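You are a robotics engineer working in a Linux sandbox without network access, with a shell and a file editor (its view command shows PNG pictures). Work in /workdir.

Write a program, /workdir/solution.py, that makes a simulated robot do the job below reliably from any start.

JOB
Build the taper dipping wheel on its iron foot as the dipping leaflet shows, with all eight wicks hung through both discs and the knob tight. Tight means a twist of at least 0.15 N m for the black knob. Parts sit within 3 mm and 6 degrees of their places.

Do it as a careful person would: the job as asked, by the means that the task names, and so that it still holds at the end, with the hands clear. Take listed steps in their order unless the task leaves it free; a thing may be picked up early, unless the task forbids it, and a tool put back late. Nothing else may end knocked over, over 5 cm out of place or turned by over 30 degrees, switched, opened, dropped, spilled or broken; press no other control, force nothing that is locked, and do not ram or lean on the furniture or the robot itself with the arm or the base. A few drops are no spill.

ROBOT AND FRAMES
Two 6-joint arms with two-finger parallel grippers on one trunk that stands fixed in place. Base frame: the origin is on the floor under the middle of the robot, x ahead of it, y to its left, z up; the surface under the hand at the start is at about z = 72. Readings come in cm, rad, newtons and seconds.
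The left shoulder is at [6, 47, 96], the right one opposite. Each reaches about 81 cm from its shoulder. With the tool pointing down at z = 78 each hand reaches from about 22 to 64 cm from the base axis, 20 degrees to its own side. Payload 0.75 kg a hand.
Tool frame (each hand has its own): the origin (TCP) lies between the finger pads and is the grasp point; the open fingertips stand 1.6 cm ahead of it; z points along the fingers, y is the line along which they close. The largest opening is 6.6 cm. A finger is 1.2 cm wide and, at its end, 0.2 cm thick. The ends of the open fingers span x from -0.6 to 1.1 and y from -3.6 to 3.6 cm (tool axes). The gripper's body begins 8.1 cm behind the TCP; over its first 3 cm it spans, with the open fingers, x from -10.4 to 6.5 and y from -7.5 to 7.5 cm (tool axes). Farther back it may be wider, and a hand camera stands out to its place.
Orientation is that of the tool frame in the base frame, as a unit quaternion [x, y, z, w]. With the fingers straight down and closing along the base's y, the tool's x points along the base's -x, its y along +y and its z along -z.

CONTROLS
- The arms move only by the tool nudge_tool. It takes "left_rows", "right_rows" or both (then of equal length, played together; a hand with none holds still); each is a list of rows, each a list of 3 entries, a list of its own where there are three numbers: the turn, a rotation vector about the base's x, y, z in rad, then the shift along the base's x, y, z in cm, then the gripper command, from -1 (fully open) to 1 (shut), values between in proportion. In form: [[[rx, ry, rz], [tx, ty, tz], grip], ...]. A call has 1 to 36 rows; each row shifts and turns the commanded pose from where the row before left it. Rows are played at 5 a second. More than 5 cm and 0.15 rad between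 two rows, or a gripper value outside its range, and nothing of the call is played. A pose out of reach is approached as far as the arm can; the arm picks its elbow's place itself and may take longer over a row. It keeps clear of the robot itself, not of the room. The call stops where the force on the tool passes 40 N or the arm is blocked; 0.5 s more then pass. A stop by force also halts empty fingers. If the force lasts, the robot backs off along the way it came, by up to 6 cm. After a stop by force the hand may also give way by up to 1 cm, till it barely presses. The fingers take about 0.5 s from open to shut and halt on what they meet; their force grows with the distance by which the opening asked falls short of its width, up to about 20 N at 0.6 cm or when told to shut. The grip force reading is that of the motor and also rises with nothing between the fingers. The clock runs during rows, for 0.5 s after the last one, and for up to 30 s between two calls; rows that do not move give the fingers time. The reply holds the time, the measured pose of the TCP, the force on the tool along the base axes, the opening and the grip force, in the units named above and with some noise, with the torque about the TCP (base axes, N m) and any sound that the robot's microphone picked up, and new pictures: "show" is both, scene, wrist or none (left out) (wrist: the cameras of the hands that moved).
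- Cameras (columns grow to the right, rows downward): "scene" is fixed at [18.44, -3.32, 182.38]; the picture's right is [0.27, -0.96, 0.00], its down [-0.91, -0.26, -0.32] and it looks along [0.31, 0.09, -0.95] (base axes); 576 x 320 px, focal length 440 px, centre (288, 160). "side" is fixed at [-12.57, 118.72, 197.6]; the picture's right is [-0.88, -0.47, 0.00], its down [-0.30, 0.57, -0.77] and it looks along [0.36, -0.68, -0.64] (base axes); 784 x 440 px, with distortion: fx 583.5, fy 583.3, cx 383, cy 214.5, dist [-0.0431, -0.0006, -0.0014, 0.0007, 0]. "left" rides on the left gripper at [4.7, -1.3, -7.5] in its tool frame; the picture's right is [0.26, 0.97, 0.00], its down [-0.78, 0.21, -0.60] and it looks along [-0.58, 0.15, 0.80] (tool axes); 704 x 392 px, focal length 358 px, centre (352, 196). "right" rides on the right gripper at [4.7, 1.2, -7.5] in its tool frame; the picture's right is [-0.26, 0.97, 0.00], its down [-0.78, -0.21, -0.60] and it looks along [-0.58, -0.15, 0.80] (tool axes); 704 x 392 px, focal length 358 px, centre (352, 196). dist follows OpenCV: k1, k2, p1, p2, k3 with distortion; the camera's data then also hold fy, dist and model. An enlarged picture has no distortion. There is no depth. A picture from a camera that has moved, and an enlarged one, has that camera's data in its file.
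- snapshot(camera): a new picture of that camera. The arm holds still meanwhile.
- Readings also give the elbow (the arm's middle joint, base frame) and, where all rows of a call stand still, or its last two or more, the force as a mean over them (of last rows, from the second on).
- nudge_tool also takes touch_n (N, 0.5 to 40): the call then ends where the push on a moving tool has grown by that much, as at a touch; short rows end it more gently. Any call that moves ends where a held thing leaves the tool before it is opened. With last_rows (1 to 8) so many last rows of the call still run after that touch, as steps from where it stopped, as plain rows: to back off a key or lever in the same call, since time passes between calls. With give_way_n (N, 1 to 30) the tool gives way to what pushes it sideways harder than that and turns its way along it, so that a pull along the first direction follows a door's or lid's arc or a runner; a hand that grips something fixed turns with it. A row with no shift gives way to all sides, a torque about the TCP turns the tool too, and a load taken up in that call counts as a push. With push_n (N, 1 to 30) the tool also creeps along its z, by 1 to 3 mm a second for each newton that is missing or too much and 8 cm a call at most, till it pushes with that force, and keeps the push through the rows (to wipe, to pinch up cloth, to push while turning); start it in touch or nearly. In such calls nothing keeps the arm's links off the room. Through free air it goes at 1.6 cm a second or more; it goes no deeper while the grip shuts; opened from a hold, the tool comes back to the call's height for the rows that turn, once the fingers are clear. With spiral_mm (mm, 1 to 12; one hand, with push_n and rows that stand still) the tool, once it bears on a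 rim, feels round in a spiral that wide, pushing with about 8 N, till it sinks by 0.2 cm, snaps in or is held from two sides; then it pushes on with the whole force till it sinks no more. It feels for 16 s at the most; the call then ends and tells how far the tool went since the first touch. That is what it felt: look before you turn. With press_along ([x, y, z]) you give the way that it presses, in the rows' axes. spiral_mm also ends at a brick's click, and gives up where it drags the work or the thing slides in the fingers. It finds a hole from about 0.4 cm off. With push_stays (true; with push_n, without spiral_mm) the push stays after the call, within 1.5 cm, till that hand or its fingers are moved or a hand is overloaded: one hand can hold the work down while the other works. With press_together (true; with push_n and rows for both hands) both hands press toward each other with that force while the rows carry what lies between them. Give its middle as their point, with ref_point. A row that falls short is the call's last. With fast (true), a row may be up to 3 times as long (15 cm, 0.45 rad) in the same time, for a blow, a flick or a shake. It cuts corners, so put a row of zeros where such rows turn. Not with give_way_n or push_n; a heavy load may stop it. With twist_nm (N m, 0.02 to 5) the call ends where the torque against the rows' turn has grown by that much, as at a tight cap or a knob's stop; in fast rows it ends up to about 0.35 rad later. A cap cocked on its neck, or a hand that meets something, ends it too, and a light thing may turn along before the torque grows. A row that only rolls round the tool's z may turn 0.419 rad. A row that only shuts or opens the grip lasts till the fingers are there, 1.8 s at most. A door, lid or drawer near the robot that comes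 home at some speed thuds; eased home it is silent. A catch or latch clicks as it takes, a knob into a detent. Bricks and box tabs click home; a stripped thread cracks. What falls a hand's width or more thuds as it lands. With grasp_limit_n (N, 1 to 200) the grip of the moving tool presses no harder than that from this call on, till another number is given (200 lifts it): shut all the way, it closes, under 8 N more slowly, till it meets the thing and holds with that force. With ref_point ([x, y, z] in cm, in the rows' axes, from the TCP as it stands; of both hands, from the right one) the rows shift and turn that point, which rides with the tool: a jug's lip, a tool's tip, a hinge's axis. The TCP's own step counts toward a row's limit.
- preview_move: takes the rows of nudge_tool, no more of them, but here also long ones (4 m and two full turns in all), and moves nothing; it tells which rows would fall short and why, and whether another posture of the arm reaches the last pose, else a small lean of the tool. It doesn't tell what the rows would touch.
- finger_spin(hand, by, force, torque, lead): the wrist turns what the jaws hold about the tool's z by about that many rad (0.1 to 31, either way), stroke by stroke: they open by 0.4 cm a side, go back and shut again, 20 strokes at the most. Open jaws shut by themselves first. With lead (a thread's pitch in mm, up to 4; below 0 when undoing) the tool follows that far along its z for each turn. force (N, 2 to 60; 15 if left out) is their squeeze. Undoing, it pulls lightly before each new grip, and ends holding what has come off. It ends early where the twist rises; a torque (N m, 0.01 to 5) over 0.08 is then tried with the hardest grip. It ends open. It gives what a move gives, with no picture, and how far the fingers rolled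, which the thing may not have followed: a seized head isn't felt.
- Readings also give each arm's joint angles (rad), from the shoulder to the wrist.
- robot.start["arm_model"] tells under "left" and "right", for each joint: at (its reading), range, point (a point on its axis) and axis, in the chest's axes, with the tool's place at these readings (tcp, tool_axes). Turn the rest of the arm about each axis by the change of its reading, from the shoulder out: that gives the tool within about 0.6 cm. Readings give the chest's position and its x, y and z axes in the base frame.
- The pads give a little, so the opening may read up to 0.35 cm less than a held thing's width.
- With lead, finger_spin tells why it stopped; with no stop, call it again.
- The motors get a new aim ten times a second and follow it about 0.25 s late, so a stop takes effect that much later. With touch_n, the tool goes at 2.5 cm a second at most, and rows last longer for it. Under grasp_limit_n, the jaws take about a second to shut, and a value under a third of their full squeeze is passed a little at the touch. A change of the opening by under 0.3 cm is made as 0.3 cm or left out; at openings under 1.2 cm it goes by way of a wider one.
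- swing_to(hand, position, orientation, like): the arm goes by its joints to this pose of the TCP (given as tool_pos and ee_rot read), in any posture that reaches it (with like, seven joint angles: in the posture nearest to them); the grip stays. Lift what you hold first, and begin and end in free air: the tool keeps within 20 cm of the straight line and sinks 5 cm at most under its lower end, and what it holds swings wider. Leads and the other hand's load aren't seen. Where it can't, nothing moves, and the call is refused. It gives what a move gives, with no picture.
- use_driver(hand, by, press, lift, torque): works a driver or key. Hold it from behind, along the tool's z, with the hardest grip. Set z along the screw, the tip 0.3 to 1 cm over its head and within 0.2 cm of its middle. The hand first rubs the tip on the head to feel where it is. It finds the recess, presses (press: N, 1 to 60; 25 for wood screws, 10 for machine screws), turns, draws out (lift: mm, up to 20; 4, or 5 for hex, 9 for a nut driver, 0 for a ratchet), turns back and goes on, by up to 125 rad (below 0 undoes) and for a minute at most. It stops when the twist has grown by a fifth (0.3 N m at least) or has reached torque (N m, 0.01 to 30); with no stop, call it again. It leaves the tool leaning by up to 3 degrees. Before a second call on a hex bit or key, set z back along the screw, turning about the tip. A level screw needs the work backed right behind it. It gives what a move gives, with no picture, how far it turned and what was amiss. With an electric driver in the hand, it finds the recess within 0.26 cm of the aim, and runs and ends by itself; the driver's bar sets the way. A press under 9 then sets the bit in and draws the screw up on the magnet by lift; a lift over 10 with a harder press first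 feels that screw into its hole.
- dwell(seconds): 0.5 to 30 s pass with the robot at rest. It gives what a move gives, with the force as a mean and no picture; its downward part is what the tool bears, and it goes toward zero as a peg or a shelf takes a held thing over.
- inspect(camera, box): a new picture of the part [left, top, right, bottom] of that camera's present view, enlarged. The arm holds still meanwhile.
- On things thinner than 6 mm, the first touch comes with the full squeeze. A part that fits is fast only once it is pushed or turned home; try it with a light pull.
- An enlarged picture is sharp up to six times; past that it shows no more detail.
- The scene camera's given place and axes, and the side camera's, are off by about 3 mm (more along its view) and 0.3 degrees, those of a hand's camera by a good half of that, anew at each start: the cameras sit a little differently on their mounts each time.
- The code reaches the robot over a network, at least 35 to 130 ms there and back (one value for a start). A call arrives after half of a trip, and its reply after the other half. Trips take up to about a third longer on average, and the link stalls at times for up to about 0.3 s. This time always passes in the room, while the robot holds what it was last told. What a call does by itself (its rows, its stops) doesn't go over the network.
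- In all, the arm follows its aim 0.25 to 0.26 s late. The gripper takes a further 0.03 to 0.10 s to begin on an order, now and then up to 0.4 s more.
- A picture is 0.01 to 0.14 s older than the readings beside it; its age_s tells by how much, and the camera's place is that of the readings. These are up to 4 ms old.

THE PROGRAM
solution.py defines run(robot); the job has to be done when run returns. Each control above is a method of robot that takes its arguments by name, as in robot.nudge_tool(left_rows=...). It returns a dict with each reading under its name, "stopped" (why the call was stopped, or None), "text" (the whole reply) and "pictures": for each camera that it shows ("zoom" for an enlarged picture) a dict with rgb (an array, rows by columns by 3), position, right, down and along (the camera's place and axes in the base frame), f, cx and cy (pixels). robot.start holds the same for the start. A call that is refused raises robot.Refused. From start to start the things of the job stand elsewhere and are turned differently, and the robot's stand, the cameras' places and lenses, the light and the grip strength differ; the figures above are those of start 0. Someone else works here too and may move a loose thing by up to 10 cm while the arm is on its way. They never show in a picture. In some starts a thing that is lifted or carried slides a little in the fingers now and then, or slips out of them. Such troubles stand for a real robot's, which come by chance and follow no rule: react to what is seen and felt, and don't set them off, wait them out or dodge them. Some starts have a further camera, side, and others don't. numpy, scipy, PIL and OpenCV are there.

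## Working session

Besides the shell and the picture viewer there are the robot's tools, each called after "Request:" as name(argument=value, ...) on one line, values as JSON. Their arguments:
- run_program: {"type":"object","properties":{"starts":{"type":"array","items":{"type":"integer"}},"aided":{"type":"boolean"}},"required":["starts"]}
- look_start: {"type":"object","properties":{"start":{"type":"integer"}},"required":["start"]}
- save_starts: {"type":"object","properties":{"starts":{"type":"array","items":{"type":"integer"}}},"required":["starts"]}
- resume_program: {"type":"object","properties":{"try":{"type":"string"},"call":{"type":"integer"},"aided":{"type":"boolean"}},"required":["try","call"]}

Start 0 reads:
t: 0.0
left_tool_pos: [38.14, 35.52, 102.05]
left_ee_rot: [0.001, 1.0, 0.002, -0.007]
left_wrist_force: [-1.0, -0.8, -1.2]
left_moment: [-0.07, -0.02, 0.02]
left_gripper_width: 6.6
left_grasp_force: 0.0
left_joint angles: [0.344, -0.04, 0.0, 1.752, 0.0, 1.445, 0.34]
left_elbow: [10.41, 45.39, 126.22]
right_tool_pos: [34.73, -5.52, 99.63]
right_ee_rot: [-0.003, 1.0, -0.008, -0.005]
right_wrist_force: [0.8, 0.6, 0.8]
right_moment: [-0.03, 0.03, 0.03]
right_gripper_width: 6.6
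right_grasp_force: 0.1
right_joint angles: [0.965, 0.555, 0.0, 0.976, 0.0, 1.632, 0.958]
right_elbow: [17.9, -29.92, 118.41]
chest position: [-0.0, -0.02, 95.99]
chest axes: [[1.0, 0.0, 0.0], [0.0, 1.0, 0.0], [0.0, 0.0, 1.0]]
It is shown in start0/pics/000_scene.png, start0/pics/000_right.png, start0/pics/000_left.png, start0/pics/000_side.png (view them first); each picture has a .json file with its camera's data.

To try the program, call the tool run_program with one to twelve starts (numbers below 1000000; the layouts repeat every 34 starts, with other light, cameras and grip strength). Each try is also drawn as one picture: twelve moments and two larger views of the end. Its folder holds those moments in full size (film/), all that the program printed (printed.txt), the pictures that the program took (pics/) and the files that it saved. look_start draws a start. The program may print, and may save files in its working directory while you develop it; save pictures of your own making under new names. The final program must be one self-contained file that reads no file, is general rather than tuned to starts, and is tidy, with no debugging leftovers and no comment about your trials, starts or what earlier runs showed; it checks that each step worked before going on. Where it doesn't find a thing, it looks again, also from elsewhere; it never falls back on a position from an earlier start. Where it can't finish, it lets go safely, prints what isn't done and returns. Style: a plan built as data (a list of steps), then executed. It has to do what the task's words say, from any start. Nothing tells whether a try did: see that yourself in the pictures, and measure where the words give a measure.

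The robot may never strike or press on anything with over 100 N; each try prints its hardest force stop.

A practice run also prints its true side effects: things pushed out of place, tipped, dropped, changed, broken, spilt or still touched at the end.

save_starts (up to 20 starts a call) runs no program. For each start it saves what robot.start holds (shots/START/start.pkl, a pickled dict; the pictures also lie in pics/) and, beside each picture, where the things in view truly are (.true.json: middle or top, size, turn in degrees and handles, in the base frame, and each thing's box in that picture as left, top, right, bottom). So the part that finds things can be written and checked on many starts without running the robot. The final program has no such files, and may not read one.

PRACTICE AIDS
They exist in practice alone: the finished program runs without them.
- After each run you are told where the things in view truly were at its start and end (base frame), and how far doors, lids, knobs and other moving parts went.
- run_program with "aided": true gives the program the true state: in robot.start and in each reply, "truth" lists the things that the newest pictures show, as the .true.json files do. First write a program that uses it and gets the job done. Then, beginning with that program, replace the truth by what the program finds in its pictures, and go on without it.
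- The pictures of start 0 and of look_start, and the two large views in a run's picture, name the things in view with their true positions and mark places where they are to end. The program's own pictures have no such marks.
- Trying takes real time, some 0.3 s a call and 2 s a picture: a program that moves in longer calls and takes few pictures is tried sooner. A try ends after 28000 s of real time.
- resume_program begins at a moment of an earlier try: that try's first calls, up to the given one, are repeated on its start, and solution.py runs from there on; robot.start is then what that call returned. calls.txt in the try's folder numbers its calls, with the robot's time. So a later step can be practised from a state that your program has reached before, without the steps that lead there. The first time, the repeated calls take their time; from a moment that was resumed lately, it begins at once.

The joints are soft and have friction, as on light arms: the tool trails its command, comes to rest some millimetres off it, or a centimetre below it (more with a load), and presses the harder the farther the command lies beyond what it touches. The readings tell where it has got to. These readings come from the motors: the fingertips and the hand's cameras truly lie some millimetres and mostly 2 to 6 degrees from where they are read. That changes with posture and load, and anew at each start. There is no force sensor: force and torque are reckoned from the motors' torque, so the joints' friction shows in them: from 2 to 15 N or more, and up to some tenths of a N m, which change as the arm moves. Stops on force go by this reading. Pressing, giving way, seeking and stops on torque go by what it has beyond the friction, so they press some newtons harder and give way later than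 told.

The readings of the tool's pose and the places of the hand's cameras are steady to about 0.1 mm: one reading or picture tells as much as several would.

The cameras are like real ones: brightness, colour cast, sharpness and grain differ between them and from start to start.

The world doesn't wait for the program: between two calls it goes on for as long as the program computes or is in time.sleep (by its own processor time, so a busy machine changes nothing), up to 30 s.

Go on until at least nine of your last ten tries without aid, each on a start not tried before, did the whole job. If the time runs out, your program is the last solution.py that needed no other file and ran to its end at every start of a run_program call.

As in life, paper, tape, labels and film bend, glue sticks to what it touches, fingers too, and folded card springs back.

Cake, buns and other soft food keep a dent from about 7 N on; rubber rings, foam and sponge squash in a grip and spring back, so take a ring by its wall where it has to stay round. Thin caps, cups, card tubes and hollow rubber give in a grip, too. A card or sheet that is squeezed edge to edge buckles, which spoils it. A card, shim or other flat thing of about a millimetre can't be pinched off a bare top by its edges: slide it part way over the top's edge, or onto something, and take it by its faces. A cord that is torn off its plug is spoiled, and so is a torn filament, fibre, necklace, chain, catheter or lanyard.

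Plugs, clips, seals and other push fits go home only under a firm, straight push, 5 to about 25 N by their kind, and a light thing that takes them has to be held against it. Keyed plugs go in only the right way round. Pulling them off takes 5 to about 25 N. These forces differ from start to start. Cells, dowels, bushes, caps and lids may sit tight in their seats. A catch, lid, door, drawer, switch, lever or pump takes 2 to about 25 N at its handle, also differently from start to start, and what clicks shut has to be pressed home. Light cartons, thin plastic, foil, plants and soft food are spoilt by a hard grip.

```bash
cd /workdir; ls -laR . | head -50; for f in start0/pics/*.json; do echo $f; cat $f; echo; done; nproc; free -g; python3 -V
```

```text
.:
total 16
drwxr-xr-x  4 agent agent 4096 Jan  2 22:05 .
drwxr-xr-x 22 root  root  4096 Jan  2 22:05 ..
drwxr-xr-x  2 agent agent 4096 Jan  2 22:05 pics
drwxr-xr-x  3 agent agent 4096 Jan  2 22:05 start0

./pics:
total 8
drwxr-xr-x 2 agent agent 4096 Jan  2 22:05 .
drwxr-xr-x 4 agent agent 4096 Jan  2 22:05 ..

./start0:
total 12
drwxr-xr-x 3 agent agent 4096 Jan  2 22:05 .
drwxr-xr-x 4 agent agent 4096 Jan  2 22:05 ..
drwxr-xr-x 2 agent agent 4096 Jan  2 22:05 pics

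./start0/pics:
total 1512
drwxr-xr-x 2 agent agent   4096 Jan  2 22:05 .
drwxr-xr-x 3 agent agent   4096 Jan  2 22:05 ..
-rw-r--r-- 1 agent agent    194 Jan  1  1970 000_left.json
-rw-r--r-- 1 agent agent 373995 Jan  1  1970 000_left.png
-rw-r--r-- 1 agent agent    197 Jan  1  1970 000_right.json
-rw-r--r-- 1 agent agent 341925 Jan  1  1970 000_right.png
-rw-r--r-- 1 agent agent    196 Jan  1  1970 000_scene.json
-rw-r--r-- 1 agent agent 295630 Jan  1  1970 000_scene.png
-rw-r--r-- 1 agent agent    278 Jan  1  1970 000_side.json
-rw-r--r-- 1 agent agent 501722 Jan  1  1970 000_side.png
start0/pics/000_left.json
{"position": [33.43, 34.24, 109.62], "right": [-0.2548, 0.967, 0.0073], "down": [0.7854, 0.2025, 0.585], "along": [0.5642, 0.1547, -0.8111], "f": 358.5, "cx": 352.0, "cy": 196.0, "age_s": 0.024}
start0/pics/000_right.json
{"position": [30.07, -4.17, 107.15], "right": [0.2504, 0.968, -0.0188], "down": [0.7845, -0.1915, 0.5899], "along": [0.5673, -0.1624, -0.8073], "f": 358.5, "cx": 352.0, "cy": 196.0, "age_s": 0.035}
start0/pics/000_scene.json
{"position": [18.44, -3.32, 182.38], "right": [0.2692, -0.9631, 0.0], "down": [-0.9134, -0.2553, -0.3169], "along": [0.3052, 0.0853, -0.9485], "f": 439.6, "cx": 288.0, "cy": 160.0, "age_s": 0.056}
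start0/pics/000_side.json
{"position": [-12.57, 118.72, 197.6], "right": [-0.8827, -0.4698, 0.0], "down": [-0.3008, 0.5652, -0.7682], "along": [0.3609, -0.6781, -0.6403], "f": 583.5, "cx": 383.0, "cy": 214.5, "fy": 583.3, "dist": [-0.0431, -0.0006, -0.0014, 0.0007, 0], "model": "radial", "age_s": 0.053}
2
               total        used        free      shared  buff/cache   available
Mem:               3           0           3           0           0           3
Swap:              0           0           0
Python 3.13.15
```

View /workdir/start0/pics/000_scene.png

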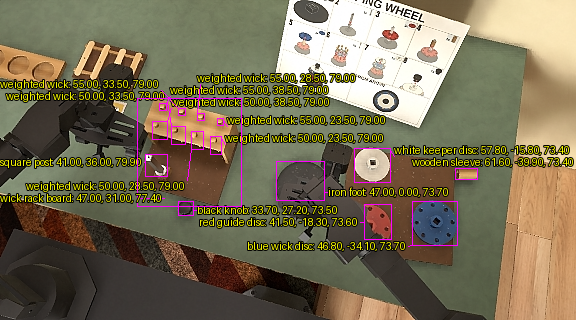

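View /workdir/start0/pics/000_right.png

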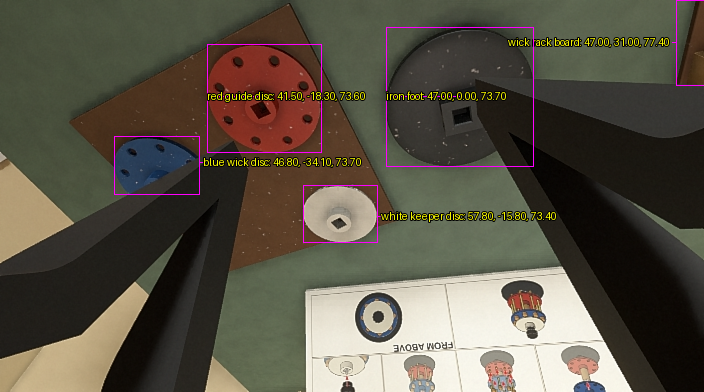

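View /workdir/start0/pics/000_left.png

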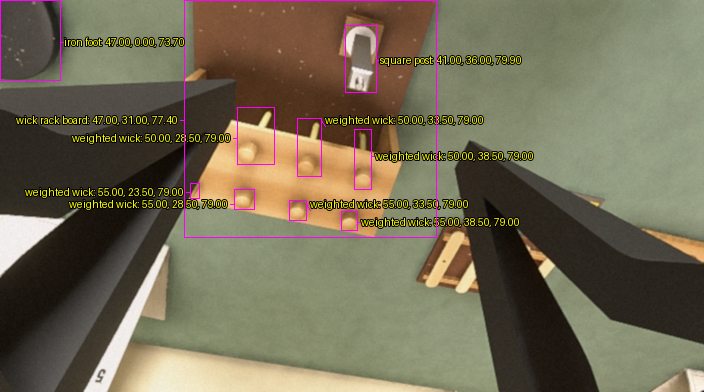

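View /workdir/start0/pics/000_side.png

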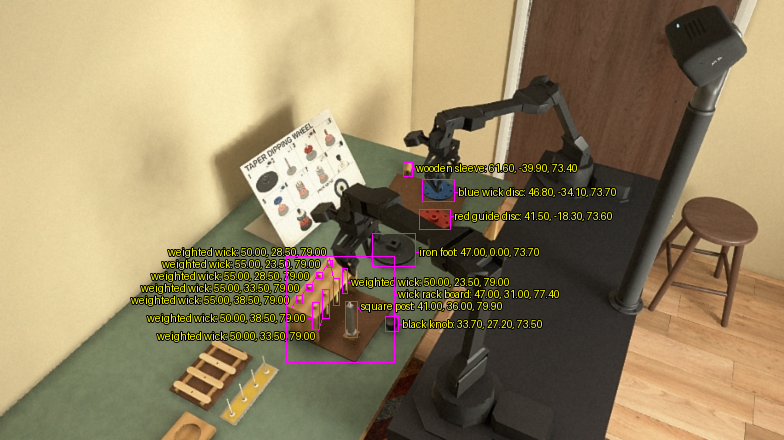

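Request:
save_starts(starts=[0,1,2,3,4,5,6,7,8,9,10,11,12,13,14,15,16,17,18,19])

```text
shots/0: start.pkl, pics/000_scene.true.json, pics/000_right.true.json, pics/000_left.true.json, pics/000_side.true.json
shots/1: start.pkl, pics/000_scene.true.json, pics/000_right.true.json, pics/000_left.true.json, pics/000_side.true.json
shots/2: start.pkl, pics/000_scene.true.json, pics/000_right.true.json, pics/000_left.true.json, pics/000_side.true.json
shots/3: start.pkl, pics/000_scene.true.json, pics/000_right.true.json, pics/000_left.true.json, pics/000_side.true.json
shots/4: start.pkl, pics/000_scene.true.json, pics/000_right.true.json, pics/000_left.true.json, pics/000_side.true.json
shots/5: start.pkl, pics/000_scene.true.json, pics/000_right.true.json, pics/000_left.true.json, pics/000_side.true.json
shots/6: start.pkl, pics/000_scene.true.json, pics/000_right.true.json, pics/000_left.true.json, pics/000_side.true.json
shots/7: start.pkl, pics/000_scene.true.json, pics/000_right.true.json, pics/000_left.true.json, pics/000_side.true.json
shots/8: start.pkl, pics/000_scene.true.json, pics/000_right.true.json, pics/000_left.true.json, pics/000_side.true.json
shots/9: start.pkl, pics/000_scene.true.json, pics/000_right.true.json, pics/000_left.true.json, pics/000_side.true.json
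shots/10: start.pkl, pics/000_scene.true.json, pics/000_right.true.json, pics/000_left.true.json, pics/000_side.true.json
shots/11: start.pkl, pics/000_scene.true.json, pics/000_right.true.json, pics/000_left.true.json, pics/000_side.true.json
shots/12: start.pkl, pics/000_scene.true.json, pics/000_right.true.json, pics/000_left.true.json, pics/000_side.true.json
shots/13: start.pkl, pics/000_scene.true.json, pics/000_right.true.json, pics/000_left.true.json, pics/000_side.true.json
shots/14: start.pkl, pics/000_scene.true.json, pics/000_right.true.json, pics/000_left.true.json, pics/000_side.true.json
shots/15: start.pkl, pics/000_scene.true.json, pics/000_right.true.json, pics/000_left.true.json, pics/000_side.true.json
shots/16: start.pkl, pics/000_scene.true.json, pics/000_right.true.json, pics/000_left.true.json, pics/000_side.true.json
shots/17: start.pkl, pics/000_scene.true.json, pics/000_right.true.json, pics/000_left.true.json, pics/000_side.true.json
shots/18: start.pkl, pics/000_scene.true.json, pics/000_right.true.json, pics/000_left.true.json, pics/000_side.true.json
shots/19: start.pkl, pics/000_scene.true.json, pics/000_right.true.json, pics/000_left.true.json, pics/000_side.true.json
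```

```bash
cd /workdir; cat > solution.py <<'EOF'
import pickle
def run(robot):
    s = robot.start
    print({k:(v if k not in('pictures',) else list(v)) for k,v in s.items()})
    for box in ([270,0,480,120],[270,0,375,60],[375,0,480,60],[270,50,375,110],[360,50,465,120]):
        r = robot.inspect(camera='scene', box=box)
        print(r['text'])
    for box in ([230,100,390,250],[230,120,320,200],[290,100,380,190]):
        r = robot.inspect(camera='side', box=box)
    r = robot.inspect(camera='right', box=[300,260,640,392])
    print(r.keys())
EOF
```

```text
(no output)
```

Request:
run_program(starts=[0], aided=true)

```text
start 0: the program ran to its end; ended at 1 s after 9 calls; force stops 0; side effects: none; picture: runs/002_start0/film.png
truly, at the start (base frame, cm): square post middle [41.0, 36.0, 79.9], turned -90.0 degrees; red guide disc middle [41.5, -18.3, 73.6], turned -83.0 degrees; blue wick disc middle [46.8, -34.1, 73.7], turned 151.0 degrees; wooden sleeve middle [61.6, -39.9, 73.4], turned -164.0 degrees; white keeper disc middle [57.8, -15.8, 73.4], turned -162.0 degrees; weighted wick middle [50.0, 38.5, 79.0], turned 0.0 degrees; weighted wick middle [50.0, 33.5, 79.0], turned 0.0 degrees; weighted wick middle [50.0, 28.5, 79.0], turned 0.0 degrees; weighted wick middle [50.0, 23.5, 79.0], turned 0.0 degrees; weighted wick middle [55.0, 38.5, 79.0], turned 0.0 degrees; weighted wick middle [55.0, 33.5, 79.0], turned 0.0 degrees; weighted wick middle [55.0, 28.5, 79.0], turned 0.0 degrees; weighted wick middle [55.0, 23.5, 79.0], turned 0.0 degrees; black knob middle [33.7, 27.2, 73.5], turned -94.0 degrees; wick rack board middle [47.0, 31.0, 77.4], turned -90.0 degrees; iron foot middle [47.0, 0.0, 73.7], turned -90.0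 degrees
truly, at the end (base frame, cm): square post middle [41.0, 36.0, 79.9], turned -90.0 degrees; red guide disc middle [41.5, -18.3, 73.6], turned -83.0 degrees; blue wick disc middle [46.8, -34.1, 73.7], turned 151.0 degrees; wooden sleeve middle [61.6, -39.9, 73.4], turned -164.0 degrees; white keeper disc middle [57.8, -15.8, 73.4], turned -162.0 degrees; weighted wick middle [50.0, 38.5, 79.0], turned 0.0 degrees; weighted wick middle [50.0, 33.5, 79.0], turned 0.0 degrees; weighted wick middle [50.0, 28.5, 79.0], turned 0.0 degrees; weighted wick middle [50.0, 23.5, 79.0], turned 0.0 degrees; weighted wick middle [55.0, 38.5, 79.0], turned 0.0 degrees; weighted wick middle [55.0, 33.5, 79.0], turned 0.0 degrees; weighted wick middle [55.0, 28.5, 79.0], turned 0.0 degrees; weighted wick middle [55.0, 23.5, 79.0], turned 0.0 degrees; black knob middle [33.7, 27.2, 73.5], turned -94.0 degrees; wick rack board middle [47.0, 31.0, 77.4], turned -90.0 degrees; iron foot middle [47.0, 0.0, 73.7], turned -90.0 degrees
 'size': [1.5, 1.5, 10.5], 'yaw': 0.0, 'tilt': 0, 'foot_top_z': [73.8, 84.3]}, {'name': 'weighted wick', 'centre': [55.0, 23.5, 79.0], 'size': [1.5, 1.5, 10.5], 'yaw': 0.0, 'tilt': 0, 'foot_top_z': [73.8, 84.3]}, {'name': 'black knob', 'centre': [33.7, 27.2, 73.5], 'size': [3.4, 3.4, 3.0], 'yaw': -94.0, 'tilt': 0, 'foot_top_z': [72.0, 75.0]}, {'name': 'wick rack board', 'centre': [47.0, 31.0, 77.4], 'size': [22.0, 21.0, 10.8], 'yaw': -90.0, 'tilt': 0, 'foot_top_z': [72.0, 82.8]}, {'name': 'iron foot', 'centre': [47.0, 0.0, 73.7], 'size': [14.0, 14.0, 3.5], 'yaw': -90.0, 'tilt': 0, 'foot_top_z': [72.0, 75.5]}], 'pictures': ['scene', 'right', 'left', 'side'], 'arm_model': {'left': {'at': [0.34296, -0.04102, 0.0, 1.75196, 0.00087, 1.44548, 0.34086], 'range':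 [[-3.05433, 3.05433], [-1.81514, 1.22173], [0.0, 0.0], [0.03491, 3.10669], [-3.05433, 3.05433], [-1.8326, 2.19911], [-3.05433, 3.05433]], 'point': [[6.0, 47.0, -4.8], [6.0, 47.0, 0.0], [6.0, 47.0, 0.0], [10.45, 45.41, 30.22], [29.1, 38.75, 27.42], [38.42, 35.42, 26.03], [38.27, 35.47, 15.55]], 'axis': [[0.0, 0.0, -1.0], [0.3363, 0.9418, 0.0], [0.0, 0.0, 0.0], [0.3363, 0.9418, 0.0], [-0.9325, 0.333, 0.1398], [0.3362, 0.9418, -0.0008], [0.0142, -0.0042, 0.9999]], 'slides': [False, False, False, False, False, False, False], 'tcp': [38.14, 35.51, 6.05], 'tool_axes': [[-0.9999, 0.0012, 0.0135], [0.0012, 1.0, 0.0042], [-0.0135, 0.0042, -0.9999]]}, 'right': {'at': [0.96499, 0.55449, 0.0, 0.97494, 0.00035, 1.63118, 0.95888], 'range': [[-3.05433, 3.05433], [-1.81514, 1.22173], [0.0, 0.0], [0.03491, 3.10669], [-3.05433, 3.05433], [-1.8326, 2.19911], [-3.05433, 3.05433]], 'point': [[6.0, -47.0, -4.81], [6.0, -47.0, 0.0], [6.0, -47.0, 0.0], [17.88, -29.85, 22.37], [29.25, -13.43, 23.2], [34.94, -5.21, 23.61], [34.83, -5.37, 13.14]], 'axis': [[0.0, 0.0, 1.0], [-0.8221, 0.5694, 0.0], [0.0, 0.0, 0.0], [-0.8221, 0.5694, 0.0], [0.5689, 0.8214, 0.0414], [-0.8221, 0.5694, 0.0004], [-0.0111, -0.0154, -0.9998]], 'slides': [False, False, False, False, False, False, False], 'tcp': [34.73, -5.52, 3.64], 'tool_axes': [[-0.9999, -0.0053, 0.0104], [-0.0055, 0.9999, -0.0153], [-0.0103, -0.0154, -0.9998]]}}}
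2.67 times; it has an f, cx and cy of its own
5.33 times; it has an f, cx and cy of its own
5.33 times; it has an f, cx and cy of its own
5.33 times; it has an f, cx and cy of its own
4.57 times; it has an f, cx and cy of its own
dict_keys(['stopped', 'text', '2.07 times; it has an f, cx and cy of its own', 'truth', 'pictures'])
```

```bash
cd /workdir; ls -R runs | head -60; cat shots/0/pics/000_scene.true.json; echo; head -c 3000 runs/002_start0/printed.txt; cat runs/002_start0/calls.txt
```

```text
runs:
002_start0

runs/002_start0:
calls.txt
film
film.png
pics
printed.txt
solution.py

runs/002_start0/film:
00_0s.png
01_0s.png
02_0s.png
03_0s.png
04_0s.png
05_0s.png
06_1s.png
07_1s.png
08_1s.png
09_1s.png
10_1s.png
11_1s.png

runs/002_start0/pics:
000_left.json
000_left.png
000_right.json
000_right.png
000_scene.json
000_scene.png
000_side.json
000_side.png
001_zoom.json
001_zoom.png
002_zoom.json
002_zoom.png
003_zoom.json
003_zoom.png
004_zoom.json
004_zoom.png
005_zoom.json
005_zoom.png
006_zoom.json
006_zoom.png
007_zoom.json
007_zoom.png
008_zoom.json
008_zoom.png
009_zoom.json
009_zoom.png
{"time_s": 0.0, "things": [{"name": "square post", "centre": [41.0, 36.0, 79.9], "size": [2.8, 2.8, 14.5], "yaw": -90.0, "tilt": 0, "foot_top_z": [72.6, 87.1], "box": [145, 154, 167, 176]}, {"name": "red guide disc", "centre": [41.5, -18.3, 73.6], "size": [11.2, 11.2, 2.0], "yaw": -83.0, "tilt": 0, "foot_top_z": [72.6, 74.6], "box": [364, 204, 391, 239]}, {"name": "blue wick disc", "centre": [46.8, -34.1, 73.7], "size": [11.2, 11.2, 2.2], "yaw": 151.0, "tilt": 0, "foot_top_z": [72.6, 74.8], "box": [412, 201, 457, 245]}, {"name": "wooden sleeve", "centre": [61.6, -39.9, 73.4], "size": [2.8, 2.8, 4.6], "yaw": -164.0, "tilt": 90, "foot_top_z": [71.6, 75.1], "box": [455, 168, 477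, 179]}, {"name": "white keeper disc", "centre": [57.8, -15.8, 73.4], "size": [9.2, 9.2, 1.7], "yaw": -162.0, "tilt": 0, "foot_top_z": [72.6, 74.3], "box": [354, 148, 390, 182]}, {"name": "weighted wick", "centre": [50.0, 38.5, 79.0], "size": [1.5, 1.5, 10.5], "yaw": 0.0, "tilt": 0, "foot_top_z": [73.8, 84.3], "box": [152, 121, 167, 139]}, {"name": "weighted wick", "centre": [50.0, 33.5, 79.0], "size": [1.5, 1.5, 10.5], "yaw": 0.0, "tilt": 0, "foot_top_z": [73.8, 84.3], "box": [171, 126, 185, 144]}, {"name": "weighted wick", "centre": [50.0, 28.5, 79.0], "size": [1.5, 1.5, 10.5], "yaw": 0.0, "tilt": 0, "foot_top_z": [73.8, 84.3], "box": [191, 131, 203, 149]}, {"name": "weighted wick", "centre": [50.0, 23.5, 79.0], "size": [1.5, 1.5, 10.5], "yaw": 0.0, "tilt": 0, "foot_top_z": [73.8, 84.3], "box": [210, 136, 221, 154]}, {"name": "weighted wick", "centre": [55.0, 38.5, 79.0], "size": [1.5, 1.5, 10.5], "yaw": 0.0, "tilt": 0, "foot_top_z": [73.8, 84.3], "box": [159, 103, 166, 110]}, {"name": "weighted wick", "centre": [55.0, 33.5, 79.0], "size": [1.5, 1.5, 10.5], "yaw": 0.0, "tilt": 0, "foot_top_z": [73.8, 84.3], "box": [178, 108, 185, 115]}, {"name": "weighted wick", "centre": [55.0, 28.5, 79.0], "size": [1.5, 1.5, 10.5], "yaw": 0.0, "tilt": 0, "foot_top_z": [73.8, 84.3], "box": [197, 113, 204, 120]}, {"name": "weighted wick", "centre": [55.0, 23.5, 79.0], "size": [1.5, 1.5, 10.5], "yaw": 0.0, "tilt": 0, "foot_top_z": [73.8, 84.3], "box": [217, 118, 223, 125]}, {"name": "black knob", "centre": [33.7, 27.2, 73.5], "size": [3.4, 3.4, 3.0], "yaw": -94.0, "tilt": 0, "foot_top_z": [72.0, 75.0], "box": [178, 201, 193, 215]}, {"name": "wick rack board", "centre": [47.0, 31.0, 77.4], "size": [22.0, 21.0, 10.8], "yaw": -90.0, "tilt": 0, "foot_top_z": [72.0, 82.8], "box": [137, 98, 241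, 206]}, {"name": "iron foot", "centre": [47.0, 0.0, 73.7], "size": [14.0, 14.0, 3.5], "yaw": -90.0, "tilt": 0, "foot_top_z": [72.0, 75.5], "box": [276, 161, 324, 200]}]}
{'stopped': None, 'text': 't: 0.0\nleft_tool_pos: [38.14, 35.52, 102.05]\nleft_ee_rot: [0.001, 1.0, 0.002, -0.007]\nleft_wrist_force: [-1.0, -0.8, -1.2]\nleft_moment: [-0.07, -0.02, 0.02]\nleft_gripper_width: 6.6\nleft_grasp_force: 0.0\nleft_joint angles: [0.344, -0.04, 0.0, 1.752, 0.0, 1.445, 0.34]\nleft_elbow: [10.41, 45.39, 126.22]\nright_tool_pos: [34.73, -5.52, 99.63]\nright_ee_rot: [-0.003, 1.0, -0.008, -0.005]\nright_wrist_force: [0.8, 0.6, 0.8]\nright_moment: [-0.03, 0.03, 0.03]\nright_gripper_width: 6.6\nright_grasp_force: 0.1\nright_joint angles: [0.965, 0.555, 0.0, 0.976, 0.0, 1.632, 0.958]\nright_elbow: [17.9, -29.92, 118.41]\nchest position: [-0.0, -0.02, 95.99]\nchest axes: [[1.0, 0.0, 0.0], [0.0, 1.0, 0.0], [0.0, 0.0, 1.0]]', 't': 0.0, 'left_tool_pos': [38.14, 35.52, 102.05], 'left_ee_rot': [0.001, 1.0, 0.002, -0.007], 'left_wrist_force': [-1.0, -0.8, -1.2], 'left_moment': [-0.07, -0.02, 0.02], 'left_gripper_width': 6.6, 'left_grasp_force': 0.0, 'left_joint angles': [0.344, -0.04, 0.0, 1.752, 0.0, 1.445, 0.34], 'left_elbow': [10.41, 45.39, 126.22], 'right_tool_pos': [34.73, -5.52, 99.63], 'right_ee_rot': [-0.003, 1.0, -0.008, -0.005], 'right_wrist_force': [0.8, 0.6, 0.8], 'right_moment': [-0.03, 0.03, 0.03], 'right_gripper_width': 6.6, 'right_grasp_force': 0.1, 'right_joint angles': [0.965, 0.555, 0.0, 0.976, 0.0, 1.632, 0.958], 'right_elbow': [17.9, -29.92, 118.41], 'chest position': [-0.0, -0.02, 95.99], 'chest axes': [[1.0, 0.0, 0.0], [0.0, 1.0, 0.0], [0.0, 0.0, 1.0]], 'truth': [{'name': 'square post', 'centre': [41.0, 36.0, 79.9], 'size': [2.8, 2.8, 14.5], 'yaw': -90.0, 'tilt': 0, 'foot_top_z':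 [72.6, 87.1]}, {'name': 'red guide disc', 'centre': [41.5, -18.3, 73.6], 'size': [11.2, 11.2, 2.0], 'yaw': -83.0, 'tilt': 0, 'foot_top_z': [72.6, 74.6]}, {'name': 'blue wick disc', 'centre': [46.8, -34.1, 73.7], 'size': [11.2, 11.2, 2.2], 'yaw': 151.0, 'tilt': 0, 'foot_top_z': [72.6, 74.8]}, {'name': 'wooden sleeve', 'centre': [61.6, -39.9, 73.4], 'size': [2.8, 2.8, 4.6], 'yaw': -164.0, 'tilt': 90, 'foot_top_z': [71.6, 75.1]}, {'name': 'white keeper disc', 'centre': [57.8, -15.8, 73.4], 'size': [9.2, 9.2, 1.7], 'yaw': -162.0, 'tilt': 0, 'foot_top_z': [72.6, 74.3]}, {'name': 'weighted wick', 'centre': [50.0, 38.5, 79.0], 'size': [1.5, 1.5, 10.5], 'yaw': 0.0, 'tilt': 0, 'foot_top_z': [73.8, 84.3]}, {'name': 'weighted wick', 'centre': [50.0, 33.5, 79.0], 'size': [1.5, 1.5, 10.5], 'yaw': 0.0, 'tilt': 0, 'foot_top_z': [73.8, 84.3]}, {'name': 'weighted wick', 'centre': [50.0, 28.5, 79.0], 'size': [1.5, 1.5, 10.5], 'yaw': 0.0, 'tilt': 0, 'foot_top_z': [73.8, 84.3]}, {'name': 'weighted wick', 'centre': [50.0, 23.5, 79.0], 'size': [1.5, 1.5, 10.5], 'yaw': 0.0, 'tilt': 0, 'foot_top_z': [73.8, 84.3]}, {'name': 'weighted wick', 'centre': [55.0, 38.5, 79.0], 'size': [1.5, 1.5, 10.5], 'yaw': 0.0, 'tilt': 0, 'foot_top_z': [73.8, 84.3]}, {'name': 'weighted wick', 'centre': [55.0, 33.5, 79.0], 'size': [1.5, 1.5, 10.5], 'yaw': 0.0, 'tilt': 0, 'foot_top_z'1 0.1 s inspect
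2 0.2 s inspect
3 0.3 s inspect
4 0.4 s inspect
5 0.5 s inspect
6 0.6 s inspect
7 0.7 s inspect
8 0.8 s inspect
9 0.9 s inspect
```

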